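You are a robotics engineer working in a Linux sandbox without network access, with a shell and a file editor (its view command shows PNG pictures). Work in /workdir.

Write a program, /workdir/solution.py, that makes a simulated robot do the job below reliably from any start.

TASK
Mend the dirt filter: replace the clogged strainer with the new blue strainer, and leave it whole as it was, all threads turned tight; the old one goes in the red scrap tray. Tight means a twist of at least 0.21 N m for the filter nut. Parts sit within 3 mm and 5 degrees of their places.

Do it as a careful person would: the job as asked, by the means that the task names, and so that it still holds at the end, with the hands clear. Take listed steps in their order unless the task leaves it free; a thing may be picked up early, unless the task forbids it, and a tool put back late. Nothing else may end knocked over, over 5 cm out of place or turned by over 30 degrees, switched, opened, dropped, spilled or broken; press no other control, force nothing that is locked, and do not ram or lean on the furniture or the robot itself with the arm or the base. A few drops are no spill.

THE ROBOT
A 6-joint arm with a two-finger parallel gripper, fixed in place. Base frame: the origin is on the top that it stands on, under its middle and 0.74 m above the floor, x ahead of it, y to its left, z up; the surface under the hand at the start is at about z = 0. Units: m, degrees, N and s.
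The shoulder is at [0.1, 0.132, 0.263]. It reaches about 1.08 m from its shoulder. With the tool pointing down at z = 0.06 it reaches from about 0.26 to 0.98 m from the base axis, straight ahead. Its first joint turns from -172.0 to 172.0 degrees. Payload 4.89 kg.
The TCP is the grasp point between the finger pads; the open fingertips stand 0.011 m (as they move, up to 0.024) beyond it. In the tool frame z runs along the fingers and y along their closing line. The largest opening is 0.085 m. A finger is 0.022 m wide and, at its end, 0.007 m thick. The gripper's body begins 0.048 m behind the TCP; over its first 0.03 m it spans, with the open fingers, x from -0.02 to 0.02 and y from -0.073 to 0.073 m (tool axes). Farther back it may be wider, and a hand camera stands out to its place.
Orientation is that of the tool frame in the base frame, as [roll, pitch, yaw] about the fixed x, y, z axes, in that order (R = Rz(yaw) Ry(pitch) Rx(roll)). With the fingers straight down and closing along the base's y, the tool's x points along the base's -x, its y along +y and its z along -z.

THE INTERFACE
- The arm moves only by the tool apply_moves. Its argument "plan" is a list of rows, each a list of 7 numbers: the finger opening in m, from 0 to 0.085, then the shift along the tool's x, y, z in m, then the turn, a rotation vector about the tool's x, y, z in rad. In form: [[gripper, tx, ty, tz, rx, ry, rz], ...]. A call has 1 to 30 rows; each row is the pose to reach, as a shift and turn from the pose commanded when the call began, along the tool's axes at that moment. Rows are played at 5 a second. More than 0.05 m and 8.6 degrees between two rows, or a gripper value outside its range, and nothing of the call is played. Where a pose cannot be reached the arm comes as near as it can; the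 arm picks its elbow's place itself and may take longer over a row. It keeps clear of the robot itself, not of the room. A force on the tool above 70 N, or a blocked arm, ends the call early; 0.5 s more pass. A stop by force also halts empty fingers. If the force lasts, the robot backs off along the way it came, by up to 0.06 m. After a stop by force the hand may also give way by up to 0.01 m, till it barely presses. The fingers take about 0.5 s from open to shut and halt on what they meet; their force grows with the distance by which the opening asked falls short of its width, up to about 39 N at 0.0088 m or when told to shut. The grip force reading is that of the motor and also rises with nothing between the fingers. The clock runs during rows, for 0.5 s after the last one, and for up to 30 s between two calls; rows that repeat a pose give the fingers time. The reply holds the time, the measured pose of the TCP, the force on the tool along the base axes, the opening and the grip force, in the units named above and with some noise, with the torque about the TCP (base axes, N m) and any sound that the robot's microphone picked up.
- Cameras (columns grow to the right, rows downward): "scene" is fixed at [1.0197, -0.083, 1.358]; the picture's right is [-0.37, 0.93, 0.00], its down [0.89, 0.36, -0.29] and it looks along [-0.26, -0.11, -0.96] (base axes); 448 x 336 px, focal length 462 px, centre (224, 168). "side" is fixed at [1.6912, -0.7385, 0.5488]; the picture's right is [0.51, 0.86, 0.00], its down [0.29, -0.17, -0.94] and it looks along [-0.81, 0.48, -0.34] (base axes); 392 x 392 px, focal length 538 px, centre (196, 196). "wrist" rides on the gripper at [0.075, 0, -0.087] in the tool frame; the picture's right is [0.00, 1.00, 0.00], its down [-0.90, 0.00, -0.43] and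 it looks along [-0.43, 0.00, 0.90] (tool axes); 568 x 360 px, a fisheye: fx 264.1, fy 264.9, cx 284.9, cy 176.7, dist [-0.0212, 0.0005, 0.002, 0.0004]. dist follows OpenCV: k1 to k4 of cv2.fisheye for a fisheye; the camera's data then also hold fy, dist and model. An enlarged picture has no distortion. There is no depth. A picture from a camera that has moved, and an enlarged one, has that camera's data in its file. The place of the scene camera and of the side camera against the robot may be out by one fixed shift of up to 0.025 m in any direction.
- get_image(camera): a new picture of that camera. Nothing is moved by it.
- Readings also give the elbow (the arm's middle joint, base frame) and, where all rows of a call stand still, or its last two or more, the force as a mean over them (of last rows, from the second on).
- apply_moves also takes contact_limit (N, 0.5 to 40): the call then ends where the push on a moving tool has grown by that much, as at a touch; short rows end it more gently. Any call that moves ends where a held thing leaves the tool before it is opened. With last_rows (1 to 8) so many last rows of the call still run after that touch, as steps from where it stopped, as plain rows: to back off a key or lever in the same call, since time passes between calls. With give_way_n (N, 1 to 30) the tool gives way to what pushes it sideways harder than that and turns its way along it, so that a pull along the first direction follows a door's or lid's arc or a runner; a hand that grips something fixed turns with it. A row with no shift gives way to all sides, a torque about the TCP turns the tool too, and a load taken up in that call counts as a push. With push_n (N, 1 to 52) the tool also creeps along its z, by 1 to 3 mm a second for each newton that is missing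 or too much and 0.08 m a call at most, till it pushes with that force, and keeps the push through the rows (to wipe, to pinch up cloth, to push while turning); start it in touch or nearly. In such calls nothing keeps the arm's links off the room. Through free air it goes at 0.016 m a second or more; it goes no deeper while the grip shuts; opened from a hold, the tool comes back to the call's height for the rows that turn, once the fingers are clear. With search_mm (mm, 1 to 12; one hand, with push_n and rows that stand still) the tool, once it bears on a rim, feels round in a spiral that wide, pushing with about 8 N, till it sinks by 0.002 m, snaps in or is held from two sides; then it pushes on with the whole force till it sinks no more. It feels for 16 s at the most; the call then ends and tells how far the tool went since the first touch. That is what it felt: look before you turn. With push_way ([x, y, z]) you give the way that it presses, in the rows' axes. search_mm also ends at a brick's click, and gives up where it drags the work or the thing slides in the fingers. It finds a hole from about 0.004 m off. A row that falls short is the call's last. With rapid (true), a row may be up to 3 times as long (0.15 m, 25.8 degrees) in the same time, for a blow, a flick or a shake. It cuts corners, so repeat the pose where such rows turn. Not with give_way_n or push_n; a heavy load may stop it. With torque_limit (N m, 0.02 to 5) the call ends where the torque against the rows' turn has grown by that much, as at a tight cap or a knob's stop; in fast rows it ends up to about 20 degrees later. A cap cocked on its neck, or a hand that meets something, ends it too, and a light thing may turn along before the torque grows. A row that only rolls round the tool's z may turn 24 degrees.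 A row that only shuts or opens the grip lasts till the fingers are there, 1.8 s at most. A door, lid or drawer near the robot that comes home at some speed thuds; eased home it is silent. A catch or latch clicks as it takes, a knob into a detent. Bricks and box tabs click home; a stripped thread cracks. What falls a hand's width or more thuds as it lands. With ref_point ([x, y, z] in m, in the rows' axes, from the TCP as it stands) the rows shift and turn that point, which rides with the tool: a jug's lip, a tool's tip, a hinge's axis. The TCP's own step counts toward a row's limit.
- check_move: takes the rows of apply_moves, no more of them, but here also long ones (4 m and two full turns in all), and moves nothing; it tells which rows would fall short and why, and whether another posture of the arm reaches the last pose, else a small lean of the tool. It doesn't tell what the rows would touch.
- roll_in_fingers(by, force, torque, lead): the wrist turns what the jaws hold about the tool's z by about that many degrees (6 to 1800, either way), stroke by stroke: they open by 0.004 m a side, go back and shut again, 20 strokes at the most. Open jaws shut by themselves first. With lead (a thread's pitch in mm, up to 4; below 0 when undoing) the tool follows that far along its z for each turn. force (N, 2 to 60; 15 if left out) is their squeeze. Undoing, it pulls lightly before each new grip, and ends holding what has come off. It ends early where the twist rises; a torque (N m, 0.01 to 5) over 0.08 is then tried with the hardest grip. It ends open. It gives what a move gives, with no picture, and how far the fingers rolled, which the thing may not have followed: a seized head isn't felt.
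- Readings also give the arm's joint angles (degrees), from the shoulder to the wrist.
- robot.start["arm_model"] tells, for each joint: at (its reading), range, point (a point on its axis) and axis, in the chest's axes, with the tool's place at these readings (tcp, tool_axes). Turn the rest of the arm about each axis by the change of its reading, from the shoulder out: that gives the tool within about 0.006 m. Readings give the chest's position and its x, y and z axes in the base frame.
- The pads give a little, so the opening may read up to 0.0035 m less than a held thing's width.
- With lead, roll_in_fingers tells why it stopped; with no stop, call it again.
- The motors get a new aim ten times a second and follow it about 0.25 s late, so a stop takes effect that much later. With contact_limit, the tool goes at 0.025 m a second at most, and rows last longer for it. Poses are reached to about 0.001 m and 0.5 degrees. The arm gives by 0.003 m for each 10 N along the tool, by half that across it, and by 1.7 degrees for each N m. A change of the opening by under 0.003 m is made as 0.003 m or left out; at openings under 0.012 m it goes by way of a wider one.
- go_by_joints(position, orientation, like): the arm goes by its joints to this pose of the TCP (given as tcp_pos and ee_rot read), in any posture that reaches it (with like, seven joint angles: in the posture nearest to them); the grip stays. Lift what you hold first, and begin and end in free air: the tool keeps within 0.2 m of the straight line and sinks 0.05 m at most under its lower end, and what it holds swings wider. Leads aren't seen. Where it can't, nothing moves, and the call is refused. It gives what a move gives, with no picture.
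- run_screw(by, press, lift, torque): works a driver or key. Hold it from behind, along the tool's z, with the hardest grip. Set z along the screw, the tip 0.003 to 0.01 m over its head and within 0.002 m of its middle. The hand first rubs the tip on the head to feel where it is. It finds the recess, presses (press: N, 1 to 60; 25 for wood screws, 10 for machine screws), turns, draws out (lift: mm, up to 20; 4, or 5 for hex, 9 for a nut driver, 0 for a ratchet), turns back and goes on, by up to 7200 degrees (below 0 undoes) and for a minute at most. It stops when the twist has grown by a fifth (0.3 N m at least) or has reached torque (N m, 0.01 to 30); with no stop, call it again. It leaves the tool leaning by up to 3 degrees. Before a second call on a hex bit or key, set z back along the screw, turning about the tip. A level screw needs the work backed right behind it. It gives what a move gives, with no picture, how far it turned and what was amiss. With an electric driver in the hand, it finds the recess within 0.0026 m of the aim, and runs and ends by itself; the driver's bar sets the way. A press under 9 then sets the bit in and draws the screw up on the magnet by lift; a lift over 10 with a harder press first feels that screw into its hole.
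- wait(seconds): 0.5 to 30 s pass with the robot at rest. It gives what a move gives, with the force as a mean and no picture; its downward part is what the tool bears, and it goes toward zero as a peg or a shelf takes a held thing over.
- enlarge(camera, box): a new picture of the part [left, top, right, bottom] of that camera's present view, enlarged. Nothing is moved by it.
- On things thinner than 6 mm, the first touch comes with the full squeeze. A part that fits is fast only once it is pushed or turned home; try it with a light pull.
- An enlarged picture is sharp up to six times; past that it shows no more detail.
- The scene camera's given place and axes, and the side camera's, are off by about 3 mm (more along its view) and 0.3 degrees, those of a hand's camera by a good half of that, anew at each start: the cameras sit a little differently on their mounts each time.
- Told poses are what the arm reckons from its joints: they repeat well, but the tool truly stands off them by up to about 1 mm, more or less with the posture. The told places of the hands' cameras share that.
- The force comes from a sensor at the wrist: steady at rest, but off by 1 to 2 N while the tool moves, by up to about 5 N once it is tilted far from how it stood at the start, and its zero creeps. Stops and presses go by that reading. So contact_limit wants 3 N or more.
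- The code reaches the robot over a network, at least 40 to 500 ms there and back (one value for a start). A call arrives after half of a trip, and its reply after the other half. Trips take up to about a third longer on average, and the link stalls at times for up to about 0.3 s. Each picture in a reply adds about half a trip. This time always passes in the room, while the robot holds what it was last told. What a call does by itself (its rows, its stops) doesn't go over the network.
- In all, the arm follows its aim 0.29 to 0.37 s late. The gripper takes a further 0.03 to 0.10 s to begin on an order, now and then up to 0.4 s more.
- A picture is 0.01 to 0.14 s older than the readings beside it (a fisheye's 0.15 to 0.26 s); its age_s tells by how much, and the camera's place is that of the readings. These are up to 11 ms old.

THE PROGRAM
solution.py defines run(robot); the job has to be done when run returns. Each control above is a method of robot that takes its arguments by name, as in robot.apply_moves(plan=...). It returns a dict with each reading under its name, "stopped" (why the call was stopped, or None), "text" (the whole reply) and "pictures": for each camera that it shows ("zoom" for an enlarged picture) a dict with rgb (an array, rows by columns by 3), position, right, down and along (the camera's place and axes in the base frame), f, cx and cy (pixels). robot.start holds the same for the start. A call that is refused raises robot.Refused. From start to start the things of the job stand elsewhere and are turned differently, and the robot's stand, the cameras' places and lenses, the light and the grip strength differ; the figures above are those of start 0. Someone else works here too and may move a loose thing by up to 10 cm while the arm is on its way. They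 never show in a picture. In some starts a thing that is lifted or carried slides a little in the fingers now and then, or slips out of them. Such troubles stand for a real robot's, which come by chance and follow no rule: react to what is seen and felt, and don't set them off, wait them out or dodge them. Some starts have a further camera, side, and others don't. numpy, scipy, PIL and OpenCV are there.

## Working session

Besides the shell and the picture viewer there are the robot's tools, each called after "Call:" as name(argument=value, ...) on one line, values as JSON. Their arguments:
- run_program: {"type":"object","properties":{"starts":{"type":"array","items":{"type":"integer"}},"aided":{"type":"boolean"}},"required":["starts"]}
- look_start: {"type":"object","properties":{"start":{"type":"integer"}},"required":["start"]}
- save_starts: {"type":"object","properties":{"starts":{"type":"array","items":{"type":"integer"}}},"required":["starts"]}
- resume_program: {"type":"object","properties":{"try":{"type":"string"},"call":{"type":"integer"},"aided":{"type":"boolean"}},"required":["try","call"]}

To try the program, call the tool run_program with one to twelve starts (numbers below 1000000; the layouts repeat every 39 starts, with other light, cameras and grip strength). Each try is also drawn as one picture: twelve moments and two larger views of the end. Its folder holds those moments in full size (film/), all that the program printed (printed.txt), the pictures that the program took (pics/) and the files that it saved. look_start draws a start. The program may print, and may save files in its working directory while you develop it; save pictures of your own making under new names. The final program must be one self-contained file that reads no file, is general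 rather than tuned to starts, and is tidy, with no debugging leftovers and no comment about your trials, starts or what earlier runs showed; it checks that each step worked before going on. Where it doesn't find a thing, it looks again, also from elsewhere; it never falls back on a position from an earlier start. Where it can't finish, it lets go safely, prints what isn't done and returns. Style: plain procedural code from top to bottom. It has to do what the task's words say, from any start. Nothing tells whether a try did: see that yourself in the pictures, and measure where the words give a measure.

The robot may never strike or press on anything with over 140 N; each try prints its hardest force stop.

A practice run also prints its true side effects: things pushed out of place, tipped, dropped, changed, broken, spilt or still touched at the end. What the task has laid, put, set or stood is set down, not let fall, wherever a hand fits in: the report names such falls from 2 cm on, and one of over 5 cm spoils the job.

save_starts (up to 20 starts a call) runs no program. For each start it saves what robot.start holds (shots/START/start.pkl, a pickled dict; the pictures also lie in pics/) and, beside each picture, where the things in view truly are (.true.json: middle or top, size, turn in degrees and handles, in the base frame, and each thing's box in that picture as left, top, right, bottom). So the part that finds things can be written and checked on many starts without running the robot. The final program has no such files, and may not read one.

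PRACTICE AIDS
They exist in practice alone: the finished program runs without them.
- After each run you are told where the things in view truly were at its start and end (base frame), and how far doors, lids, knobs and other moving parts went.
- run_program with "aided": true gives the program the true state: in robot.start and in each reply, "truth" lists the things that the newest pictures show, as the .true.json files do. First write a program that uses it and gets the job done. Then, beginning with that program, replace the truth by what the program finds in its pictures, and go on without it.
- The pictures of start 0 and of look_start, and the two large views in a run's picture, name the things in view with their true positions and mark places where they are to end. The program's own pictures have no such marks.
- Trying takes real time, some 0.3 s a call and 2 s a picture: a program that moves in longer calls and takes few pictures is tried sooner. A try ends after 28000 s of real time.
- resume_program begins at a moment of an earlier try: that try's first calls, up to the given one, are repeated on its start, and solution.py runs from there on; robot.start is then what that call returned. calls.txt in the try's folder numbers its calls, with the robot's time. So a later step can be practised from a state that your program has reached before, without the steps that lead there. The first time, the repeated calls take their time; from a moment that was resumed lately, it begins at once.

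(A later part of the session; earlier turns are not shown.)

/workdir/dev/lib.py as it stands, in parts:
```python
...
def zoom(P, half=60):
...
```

View /tmp/a.png

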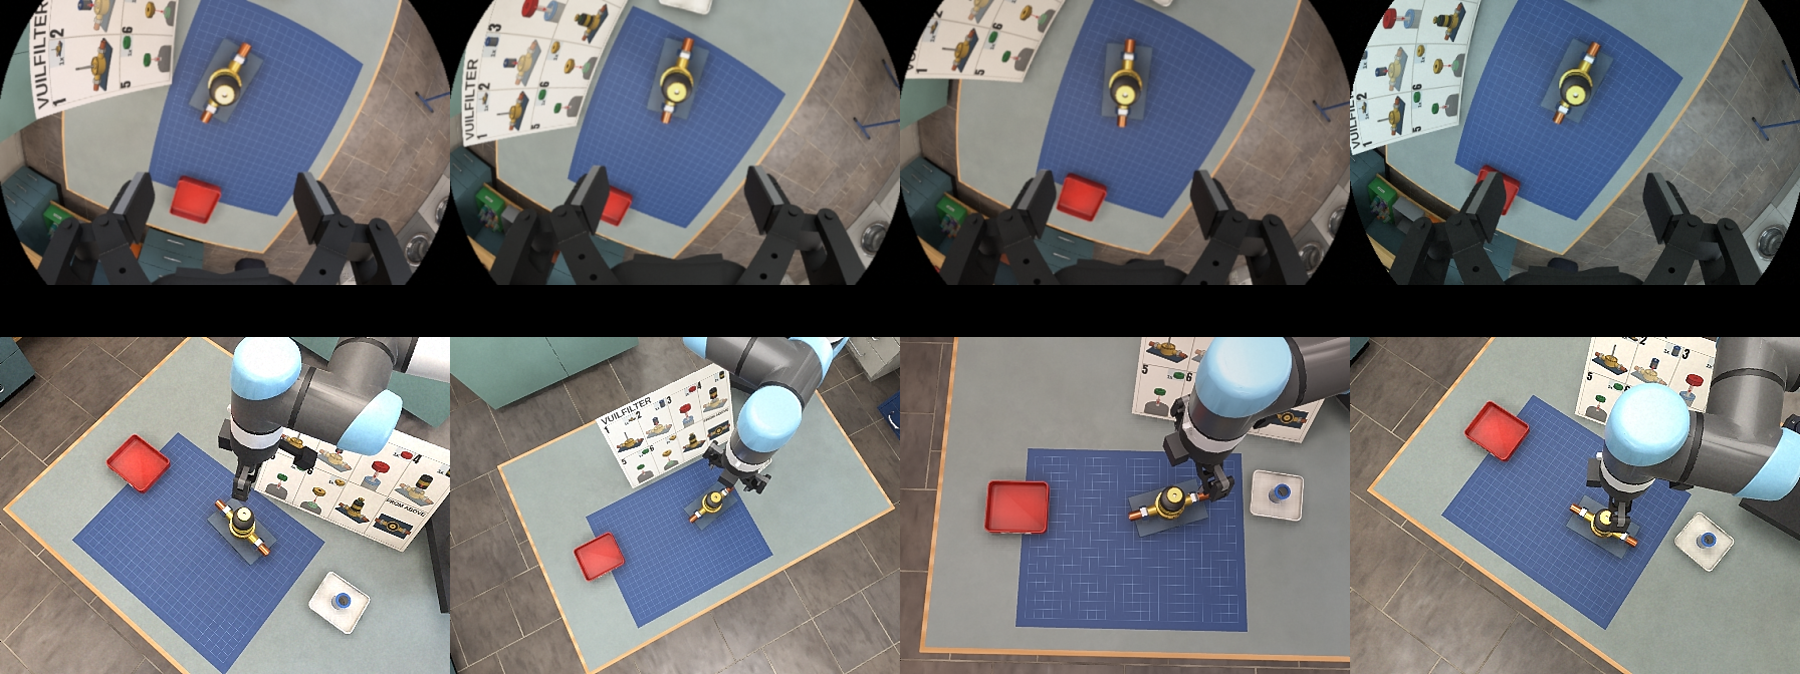

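View /tmp/b.png

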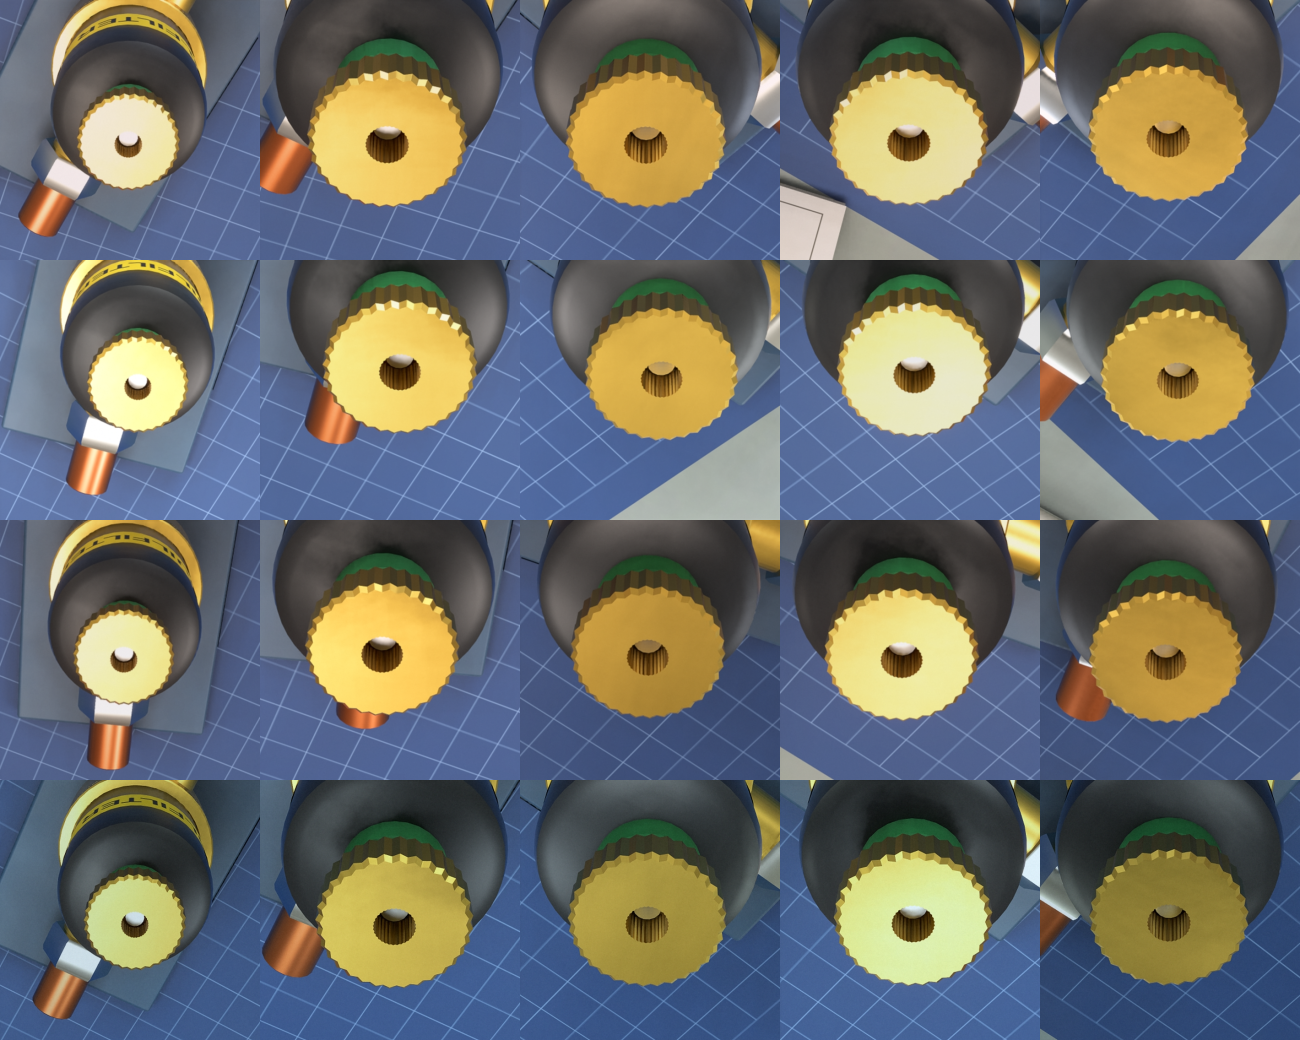

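```bash
cd /workdir; cat > dev/vis0.py <<'EOF'
import json, glob, cv2, numpy as np
from scipy.optimize import least_squares
from scipy.ndimage import map_coordinates, gaussian_filter1d
from scipy.spatial.transform import Rotation as Rot
np.set_printoptions(precision=4, suppress=True, linewidth=200)
def load(f):
    c = json.load(open(f[:-4]+'.json'))
    for k in ('position','right','down','along'): c[k] = np.array(c[k])
    c['rgb'] = cv2.imread(f)[:, :, ::-1].copy()
    return c
def project(cam, P):
    v = np.asarray(P) - cam['position']
    x, y, z = v @ cam['right'], v @ cam['down'], v @ cam['along']
    if cam.get('model') == 'fisheye':
        r = np.hypot(x, y); th = np.arctan2(r, z); k = cam['dist']
        s = th*(1+k[0]*th**2+k[1]*th**4+k[2]*th**6+k[3]*th**8)/np.maximum(r,1e-12)
        return np.stack([cam['cx']+cam['f']*x*s, cam['cy']+cam['fy']*y*s], -1)
    return np.stack([cam['cx']+cam['f']*x/z, cam['cy']+cam['f']*y/z], -1)
def ortho(cam, c, half, res, ang=0):
    g = np.arange(-half, half+res/2, res); X, Y = np.meshgrid(g, g)
    ca, sa = np.cos(ang), np.sin(ang)
    P = np.stack([c[0]+X*ca-Y*sa, c[1]+X*sa+Y*ca, np.full_like(X, c[2])], -1)
    uv = project(cam, P).astype(np.float32)
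    return cv2.remap(cam['rgb'], uv[...,0], uv[...,1], cv2.INTER_CUBIC)
def circle(c, r, a): return np.asarray(c) + r*np.stack([np.cos(a), np.sin(a), 0*a], -1)
def hole_pts(cam, c, r, w):
    a = np.linspace(0, 2*np.pi, 72, endpoint=False); rr = np.arange(r-w, r+w, 0.00003)
    P = np.stack([circle(c, x, a) for x in rr], 1); uv = project(cam, P)
    L = np.log(cam['rgb'].astype(float)+20)
    prof = np.stack([map_coordinates(L[...,k], [uv[...,1], uv[...,0]], order=1, mode='nearest') for k in range(3)], -1)
    g = np.linalg.norm(gaussian_filter1d(prof, 3, axis=1, order=1), axis=-1)
    i = g.argmax(1)
    return uv[np.arange(len(a)), i], g.max(1)
def rays(cam, uv):
    return cam['along'] + (uv[:, :1]-cam['cx'])/cam['f']*cam['right'] + (uv[:, 1:]-cam['cy'])/cam['f']*cam['down']
def hit(cam, uv, z):
    d = rays(cam, uv); return cam['position'] + d*((z-cam['position'][2])/d[:, 2:])
def shifted(cam, t, w):
    M = np.stack([cam['right'], cam['down'], cam['along']], 1); M2 = M @ Rot.from_rotvec(w).as_matrix()
    return dict(cam, position=cam['position']+M@t, right=M2[:,0], down=M2[:,1], along=M2[:,2])
EOF
cat > dev/cal0.py <<'EOF'
from vis0 import *
def fit(cam, c):
    c = np.array(c); r = 0.0043
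    for w in (0.003, 0.003, 0.002, 0.001, 0.0005):
        uv, g = hole_pts(cam, c, r, w); P = hit(cam, uv, c[2])
        s = least_squares(lambda q: (np.hypot(*(P[:,:2]-q[:2]/1e3).T)-(q[2]/1e3 if w<0.0015 else r))*1e3, [c[0]*1e3,c[1]*1e3,r*1e3], loss='cauchy', f_scale=0.15)
        c[:2] = s.x[:2]/1e3
    return c, s.x[2], uv[np.abs(s.fun)<0.2], np.median(np.abs(s.fun))
for run, c, n in (('004_start0',[0.639,-0.105],8),('009_start1',[0.607,-0.089],5),('009_start7',[0.002,0.544],5),('009_start10',[0.617,-0.056],5),('009_start16',[0.363,-0.474],5)):
    cams = [load(f) for f in sorted(glob.glob(f'../runs/{run}/pics/*zoom.png'))[:n]]
    obs = []
    for cam in cams:
        cc, r, uv, res = fit(cam, [*c, 0.139]); obs.append(uv); print('  ', cc*1e3, round(r,3), len(uv), round(res,3))
    def f(q):
        out = []
        for cam, uv in zip(cams, obs):
            P = hit(shifted(cam, q[:3]/1e3, np.radians(q[3:6])), uv, q[8]/1e3)
            out.append((np.hypot(*(P[:,:2]*1e3-q[6:8]).T)-q[9])/0.08/np.sqrt(len(uv)/3))
        return np.concatenate(out+[q[:3]/1.8, q[3:6]/0.2, [(q[8]-139)/0.7]])
    s = least_squares(f, [0,0,0,0,0,0,c[0]*1e3,c[1]*1e3,139,4.3]); print(run, s.x, np.sqrt(np.diag(np.linalg.inv(s.jac.T@s.jac))))
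    print('   after', [np.round(fit(shifted(cam, s.x[:3]/1e3, np.radians(s.x[3:6])), s.x[6:9]/1e3)[0][:2]*1e3-s.x[6:8],2).tolist() for cam in cams])
EOF
cd dev; python3 cal0.py
```

```text
   [ 640.3644 -105.9661  139.    ] 4.217 72 0.032
   [ 638.4642 -106.6292  139.    ] 4.223 72 0.036
   [ 638.1526 -104.8975  139.    ] 4.221 72 0.043
   [ 638.5236 -106.5531  139.    ] 4.22 72 0.035
   [ 640.7564 -106.1314  139.    ] 4.223 72 0.039
   [ 640.041 -104.227  139.   ] 4.218 69 0.041
   [ 640.3939 -106.134   139.    ] 4.216 71 0.045
   [ 640.0609 -105.9444  139.    ] 4.209 72 0.044
004_start0 [   0.3424   -0.8488   -2.0297    0.1238    0.1629    0.0752  639.3369 -105.3403  138.8429    4.264 ] [0.3314 0.599  0.869  0.1737 0.1155 0.184  0.0265 0.0263 0.6525 0.0285]
   after [[-0.12, 0.14], [-0.1, -0.13], [0.16, 0.11], [-0.04, -0.06], [0.27, -0.03], [-0.06, -0.03], [-0.09, -0.02], [-0.01, 0.03]]
   [606.0108 -89.4325 139.    ] 4.24 40 0.171
   [605.312  -89.0772 139.    ] 4.31 48 0.122
   [608.3493 -91.6634 139.    ] 4.332 40 0.156
   [607.0918 -86.3158 139.    ] 4.235 45 0.161
   [604.5345 -87.9181 139.    ] 4.365 68 0.05
009_start1 [  0.1909  12.2135  23.698    3.9623   0.192   -0.0377 606.6375 -88.772  141.1423   3.6209] [0.2197 0.4347 1.0694 0.132  0.0958 0.1838 0.0365 0.033  0.6613 0.0366]
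   after [[-0.38, 0.88], [-0.26, 2.05], [-0.95, 0.88], [1.64, 2.07], [-4.75, -2.49]]
   [  0.0815 541.8317 139.    ] 4.149 70 0.047
   [  0.0066 541.1655 139.    ] 4.14 72 0.046
   [  1.8584 544.8644 139.    ] 4.122 42 0.165
   [ -1.3948 543.9979 139.    ] 4.117 72 0.041
   [ -0.6368 543.3497 139.    ] 4.426 41 0.176
009_start7 [  0.3768   5.0595   9.2411   1.1651  -0.0519  -0.0073   0.2233 543.4426 139.4894   3.9419] [0.2613 0.5364 1.0897 0.1465 0.0971 0.1808 0.0376 0.0346 0.6604 0.0367]
   after [[-0.02, 0.08], [-0.1, -0.79], [0.21, 1.31], [-0.16, 1.06], [-0.22, -1.55]]
   [618.4162 -58.4495 139.    ] 4.166 72 0.036
   [617.4507 -58.2982 139.    ] 4.163 72 0.043
   [620.0306 -52.2434 139.    ] 4.43 43 0.175
   [615.0605 -58.4542 139.    ] 4.185 72 0.043
   [626.0358 -57.3735 139.    ] 4.203 43 0.156
009_start10 [  0.8383  20.6064  55.2626   8.2093   0.0575   0.122  618.9305 -56.7515 146.1633   3.0717] [0.1414 0.3269 0.9341 0.1188 0.0891 0.1859 0.0354 0.0344 0.6561 0.0349]
   after [[-3.69, 1.57], [2.41, 0.24], [1.06, -1.7], [0.86, 2.9], [1.56, 0.84]]
   [ 363.3318 -473.6489  139.    ] 4.135 46 0.158
   [ 362.4173 -472.6274  139.    ] 4.233 42 0.171
   [ 361.9943 -475.5285  139.    ] 4.401 41 0.154
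   [ 364.4276 -472.8832  139.    ] 4.329 36 0.203
   [ 364.6932 -475.6444  139.    ] 4.376 37 0.196
009_start16 [   0.8845    2.6406   -1.1254    0.5293   -0.2874   -0.1508  363.3202 -474.2402  138.7047    4.3418] [0.2817 0.5631 1.1231 0.1474 0.0972 0.1808 0.0332 0.0327 0.6594 0.039 ]
   after [[0.42, 0.21], [0.27, 0.17], [0.08, 0.13], [-0.49, 0.34], [-0.17, 0.14]]
```

```bash
cd /workdir/dev; cat > geo.py <<'EOF'
from vis0 import *
from scipy.signal import find_peaks
T, W = np.array([0.3424,-0.8488,-2.0297])/1e3, np.radians([0.1238,0.1629,0.0752])
z7 = sorted(glob.glob('../runs/007_start0/pics/*zoom.png')); z8 = sorted(glob.glob('../runs/008_start0/pics/*zoom.png'))
items = [('nut', z7[1], [0.815,-0.144,0.016], 0.00425), ('collar', z7[6], [0.756,-0.228,0.009], 0.0047), ('magnet', z8[1], [0.826,-0.272,0.012], 0.0047),
 ('bowl', z7[11], [0.891,-0.195,0.068], 0.0047), ('old', z8[4], [0.848,-0.398,0.05], 0.012), ('new', z8[7], [0.399,0.005,0.05], 0.012), ('stud', z8[6], [0.6393,-0.1053,0.132], 0.003), ('head', z8[5], [0.6393,-0.1053,0.046], 0.0115)]
tiles=[]
for name, f, c, r in items:
    cam = shifted(load(f), T, W); c = np.array(c)
    for w in ((0.0015, 0.001, 0.0005) if name not in ('stud','head') else ()):
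        uv, g = hole_pts(cam, c, r, w); P = hit(cam, uv, c[2])
        s = least_squares(lambda q: np.hypot(*(P[:,:2]*1e3-q[:2]).T)-q[2], [c[0]*1e3,c[1]*1e3,r*1e3], loss='cauchy', f_scale=0.15)
        c[:2] = s.x[:2]/1e3; r = s.x[2]/1e3
    v = c-cam['position']; a0 = np.arctan2(v[1], v[0]); print(name, c*1e3, 'hole', round(r*1e3,2), 'tan', round(np.hypot(*v[:2])/-v[2],3), 'h', round(-v[2],4))
    L = np.log(cam['rgb'].astype(float)+20)
    for lab, da in (('far',0),('side',np.pi/2),('side',-np.pi/2),('near',np.pi)):
        a = a0+da+np.linspace(-0.1,0.1,15); rr = np.arange(0.001, 0.06, 0.00005)
        uv = project(cam, np.stack([circle(c,x,a) for x in rr],1))
        prof = np.stack([map_coordinates(L[...,k],[uv[...,1],uv[...,0]],order=1,mode='nearest') for k in range(3)],-1).mean(0)
        g = np.linalg.norm(gaussian_filter1d(prof,2,axis=0,order=1),axis=-1)*100
        pk,_ = find_peaks(g, height=1.2, prominence=0.8); print('   ',lab,[(round(float(rr[i]*1e3),2), round(float(g[i]))) for i in pk][:12])
    tiles.append(ortho(cam, c, 0.044, 0.0002, a0+np.pi/2))
cv2.imwrite('/tmp/a.png', np.vstack([np.hstack(tiles[:4]), np.hstack(tiles[4:])])[:,:,::-1])
EOF
python3 geo.py
```

```text
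nut [ 815.4968 -144.4973   16.    ] hole 4.23 tan 0.511 h 0.148
    far [(1.15, 2), (2.1, 3), (3.85, 5), (4.25, 36), (14.65, 8)]
    side [(1.15, 7), (1.6, 5), (1.95, 5), (2.3, 4), (2.95, 5), (3.25, 4), (3.9, 4), (4.25, 43), (14.7, 8), (15.75, 6)]
    side [(1.2, 7), (1.55, 5), (1.9, 5), (2.6, 2), (3.1, 7), (3.9, 8), (4.25, 38), (14.65, 9), (15.6, 5)]
    near [(3.1, 8), (3.9, 5), (4.2, 45), (16.0, 13), (19.1, 7), (20.2, 2)]
collar [ 756.4959 -227.5525    9.    ] hole 4.54 tan 0.478 h 0.1563
    far [(2.35, 3), (3.85, 2), (4.2, 5), (4.55, 25), (4.95, 3), (12.2, 7), (15.35, 1)]
    side [(1.65, 3), (2.2, 4), (3.05, 3), (3.85, 3), (4.2, 5), (4.5, 31), (11.95, 3), (12.5, 7)]
    side [(1.4, 3), (3.55, 5), (4.25, 7), (4.55, 31), (11.95, 10), (12.5, 5), (14.85, 2)]
    near [(1.2, 1), (2.7, 2), (4.2, 5), (4.55, 19), (11.95, 8), (12.8, 13), (15.8, 4)]
magnet [ 826.6823 -271.6575   12.    ] hole 4.54 tan 0.499 h 0.1521
    far [(2.35, 2), (4.25, 7), (4.55, 30), (4.95, 3), (17.7, 7)]
    side [(4.55, 27), (17.45, 7), (18.05, 12)]
    side [(3.95, 5), (4.55, 20), (17.45, 16), (17.9, 15), (40.3, 1)]
    near [(1.15, 2), (4.5, 33), (17.4, 4), (18.3, 15), (22.1, 10)]
bowl [ 891.8467 -195.1844   68.    ] hole 4.56 tan 0.565 h 0.1344
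    far [(2.2, 10), (4.55, 21), (24.4, 11)]
    side [(1.15, 1), (1.95, 1), (2.6, 2), (2.85, 1), (3.9, 7), (4.6, 29), (24.15, 2), (25.85, 8)]
    side [(1.55, 2), (2.1, 1), (3.25, 1), (3.85, 9), (4.6, 24), (25.75, 13)]
    near [(1.2, 1), (4.6, 35), (27.3, 9), (33.45, 2), (34.75, 34), (36.45, 11), (38.1, 14), (38.4, 22), (39.9, 25), (43.85, 5)]
old [ 848.6265 -398.4355   50.    ] hole 12.57 tan 0.544 h 0.1413
    far [(1.75, 2), (8.15, 2), (9.0, 17), (10.9, 1), (12.55, 14), (17.6, 6)]
    side [(1.2, 2), (3.35, 1), (7.1, 1), (7.5, 2), (9.55, 2), (11.6, 10), (12.55, 24), (18.0, 4)]
    side [(1.25, 1), (2.0, 1), (4.1, 1), (11.85, 14), (12.6, 6), (17.5, 8), (18.0, 18)]
    near [(1.6, 1), (2.1, 1), (7.3, 13), (9.5, 12), (12.25, 5), (12.6, 37), (17.5, 3), (18.35, 4), (20.25, 3), (21.55, 8), (21.95, 5), (22.25, 2)]
new [398.3401   4.5728  50.    ] hole 12.52 tan 0.528 h 0.1421
    far [(9.1, 4), (10.75, 2), (12.5, 20), (17.5, 17), (43.1, 5), (44.95, 5)]
    side [(11.9, 4), (12.55, 8), (17.45, 5), (17.9, 25)]
    side [(7.2, 1), (11.8, 4), (12.55, 5), (17.4, 10), (17.85, 30)]
    near [(6.2, 2), (6.55, 31), (6.9, 13), (8.55, 3), (9.0, 34), (9.35, 3), (12.5, 34), (17.4, 3), (18.25, 5), (20.1, 10), (20.4, 7), (20.65, 6)]
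stud [ 639.3 -105.3  132. ] hole 3.0 tan 0.64 h 0.1169
    far [(2.95, 27), (3.75, 3), (9.25, 1)]
    side [(2.8, 16), (3.65, 3), (17.7, 4)]
    side [(3.15, 20), (4.0, 19), (10.55, 17), (13.1, 2)]
    near [(3.0, 4), (4.85, 2), (10.4, 22), (10.65, 5)]
head [ 639.3 -105.3   46. ] hole 11.5 tan 0.316 h 0.2421
    far [(27.8, 2), (28.2, 8), (35.1, 2), (37.5, 1), (46.75, 6), (49.8, 4)]
    side [(1.15, 2), (4.8, 10), (11.85, 16), (12.7, 9), (14.35, 2), (29.25, 4), (29.8, 6), (34.2, 11), (42.65, 7), (43.6, 1), (44.5, 2)]
    side [(1.5, 2), (10.05, 17), (10.8, 16), (26.0, 3), (27.2, 5), (32.15, 14), (32.6, 6), (44.15, 2)]
    near [(2.55, 6), (9.7, 14), (10.7, 2), (12.25, 12), (32.1, 10), (32.75, 8), (33.15, 2), (33.45, 2), (33.8, 2), (34.4, 2), (34.9, 5), (53.75, 2)]
```

View /tmp/a.png

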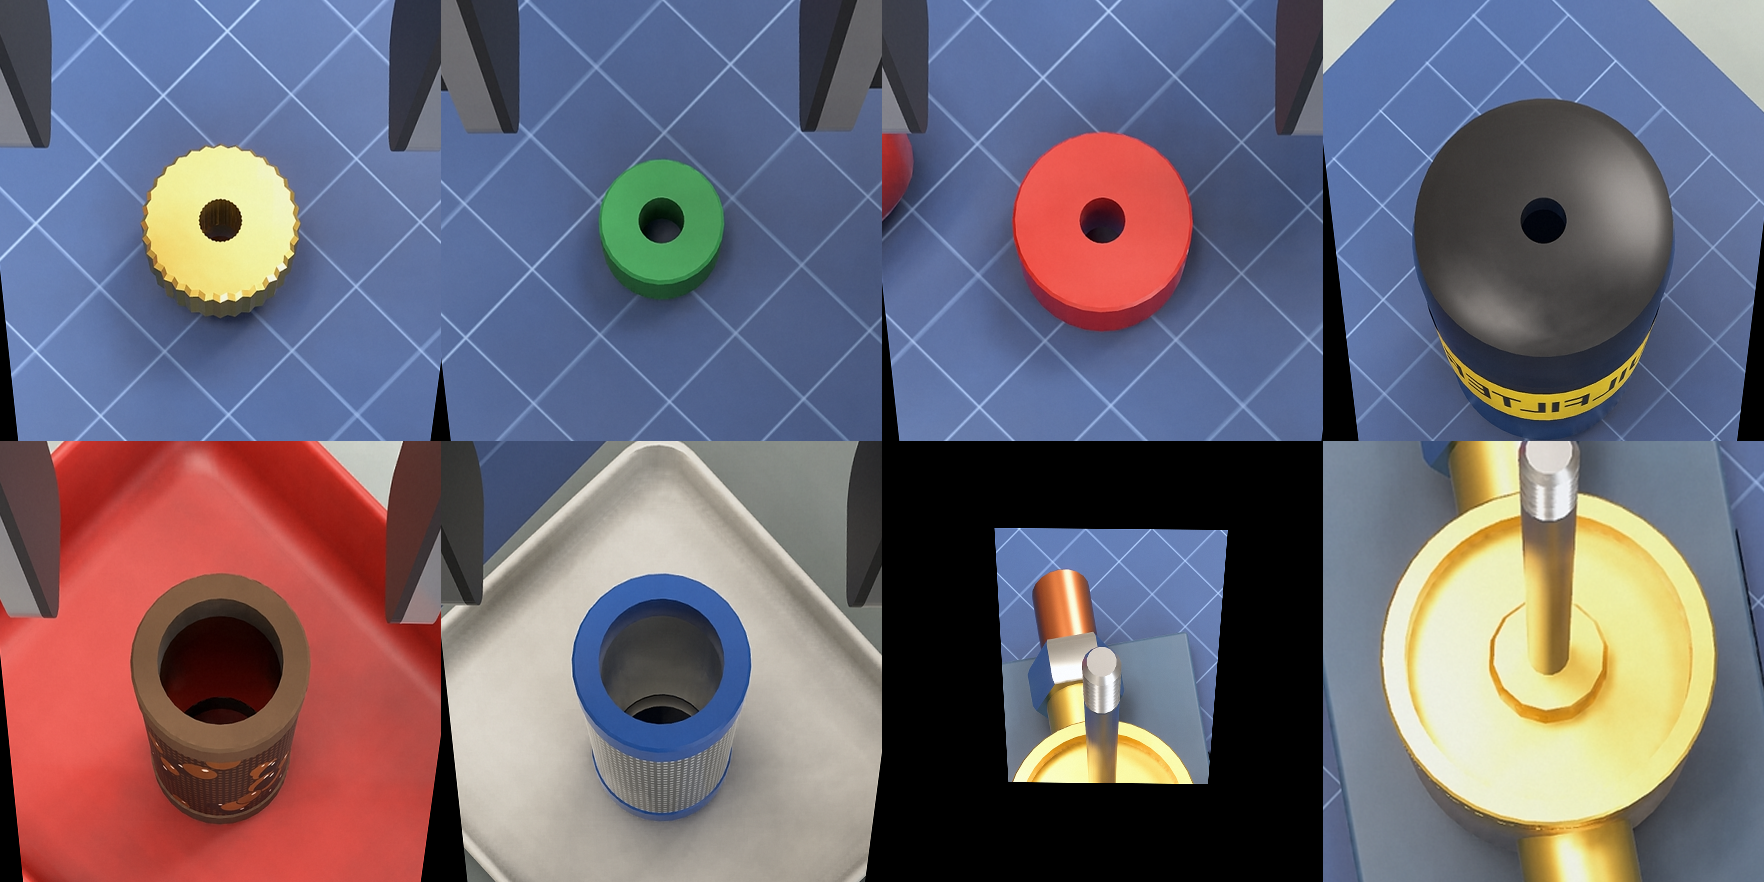

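```bash
cd /workdir
cd dev; cat > col.py <<'EOF'
from vis0 import *
import pickle
def hsv(c): return cv2.cvtColor(np.float32([[c]])/255, cv2.COLOR_RGB2HSV)[0,0]
rows=[]
for s in list(range(20))+[39,40]:
    st = pickle.load(open(f'../shots/{s}/start.pkl','rb')); line=f'{s:2d} '
    for cam in ('scene','wrist'):
        im = st['pictures'][cam]['rgb']; H = cv2.cvtColor(im.astype(np.float32)/255, cv2.COLOR_RGB2HSV)
        m = (H[...,0]>200)&(H[...,0]<250)&(H[...,1]>0.35)&(H[...,2]>0.2)
        r = ((H[...,0]>340)|(H[...,0]<14))&(H[...,1]>0.55)&(H[...,2]>0.3)
        for k in (m,r):
            c = np.median(im[k],0) if k.sum()>50 else np.zeros(3); h=hsv(c); line += f'| {c.astype(int)} h{h[0]:.0f} s{h[1]:.2f} '
    print(line)
EOF
python3 col.py
```

```text
 0 | [ 90 107 145] h221 s0.38 | [225 100  89] h5 s0.60 | [ 83 102 147] h222 s0.44 | [193  57  48] h4 s0.75 
 1 | [ 93 112 159] h223 s0.42 | [220  79  69] h4 s0.69 | [ 83 100 143] h223 s0.42 | [162  51  46] h3 s0.72 
 2 | [ 81 102 147] h221 s0.45 | [209  95  89] h3 s0.57 | [ 87 107 154] h222 s0.44 | [205  64  55] h4 s0.73 
 3 | [ 82  98 141] h224 s0.42 | [200  82  75] h3 s0.62 | [ 86 107 158] h223 s0.46 | [200  63  55] h3 s0.72 
 4 | [ 76  98 142] h220 s0.46 | [195  88  80] h4 s0.59 | [ 79 103 151] h220 s0.48 | [199  64  56] h3 s0.72 
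 5 | [ 95 113 152] h221 s0.37 | [226  87  74] h5 s0.67 | [ 77 100 142] h219 s0.46 | [179  58  50] h4 s0.72 
 6 | [ 78  92 126] h223 s0.38 | [190  68  57] h5 s0.70 | [ 70  83 115] h223 s0.39 | [140  40  34] h3 s0.76 
 7 | [ 92 115 165] h221 s0.44 | [221  92  85] h3 s0.62 | [ 96 119 170] h221 s0.44 | [187  65  57] h4 s0.70 
 8 | [ 84 101 139] h221 s0.40 | [210  91  80] h5 s0.62 | [ 90 111 160] h222 s0.44 | [211  65  55] h4 s0.74 
 9 | [ 89 107 152] h223 s0.41 | [207  83  77] h3 s0.63 | [ 98 125 178] h220 s0.45 | [218  76  67] h4 s0.69 
10 | [ 78  90 130] h226 s0.40 | [194  75  68] h3 s0.65 | [ 69  84 122] h223 s0.43 | [173  49  40] h4 s0.77 
11 | [ 82 103 153] h222 s0.46 | [202  83  78] h2 s0.61 | [ 98 124 179] h221 s0.45 | [220  73  64] h3 s0.71 
12 | [ 85 104 148] h222 s0.43 | [203  74  66] h4 s0.67 | [ 89 108 157] h223 s0.43 | [211  66  57] h4 s0.73 
13 | [ 85 104 145] h221 s0.41 | [198  75  66] h4 s0.67 | [ 99 129 179] h218 s0.45 | [119  46  39] h5 s0.67 
14 | [ 89 108 149] h221 s0.40 | [216  94  83] h5 s0.62 | [ 86 104 146] h222 s0.41 | [184  58  48] h4 s0.74 
15 | [ 73  91 131] h221 s0.44 | [188  84  77] h4 s0.59 | [ 92 114 163] h221 s0.44 | [219  73  64] h3 s0.71 
16 | [ 86 106 149] h221 s0.42 | [211  80  72] h3 s0.66 | [ 62  88 135] h219 s0.54 | [155  52  47] h3 s0.70 
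17 | [ 76  95 139] h222 s0.45 | [187  79  75] h2 s0.60 | [ 89 114 165] h220 s0.46 | [188  64  57] h3 s0.70 
18 | [ 85 104 149] h222 s0.43 | [205  83  77] h3 s0.62 | [ 80 104 155] h221 s0.48 | [176  61  58] h2 s0.67 
19 | [ 72  93 135] h220 s0.47 | [184  79  71] h4 s0.61 | [109 136 190] h220 s0.43 | [230  81  72] h3 s0.69 
39 | [ 91 111 163] h223 s0.44 | [222  88  83] h2 s0.63 | [ 93 116 168] h222 s0.45 | [199  67  61] h3 s0.69 
40 | [ 80  99 143] h222 s0.44 | [190  75  67] h4 s0.65 | [ 89 109 155] h222 s0.43 | [162  54  48] h3 s0.70 
```

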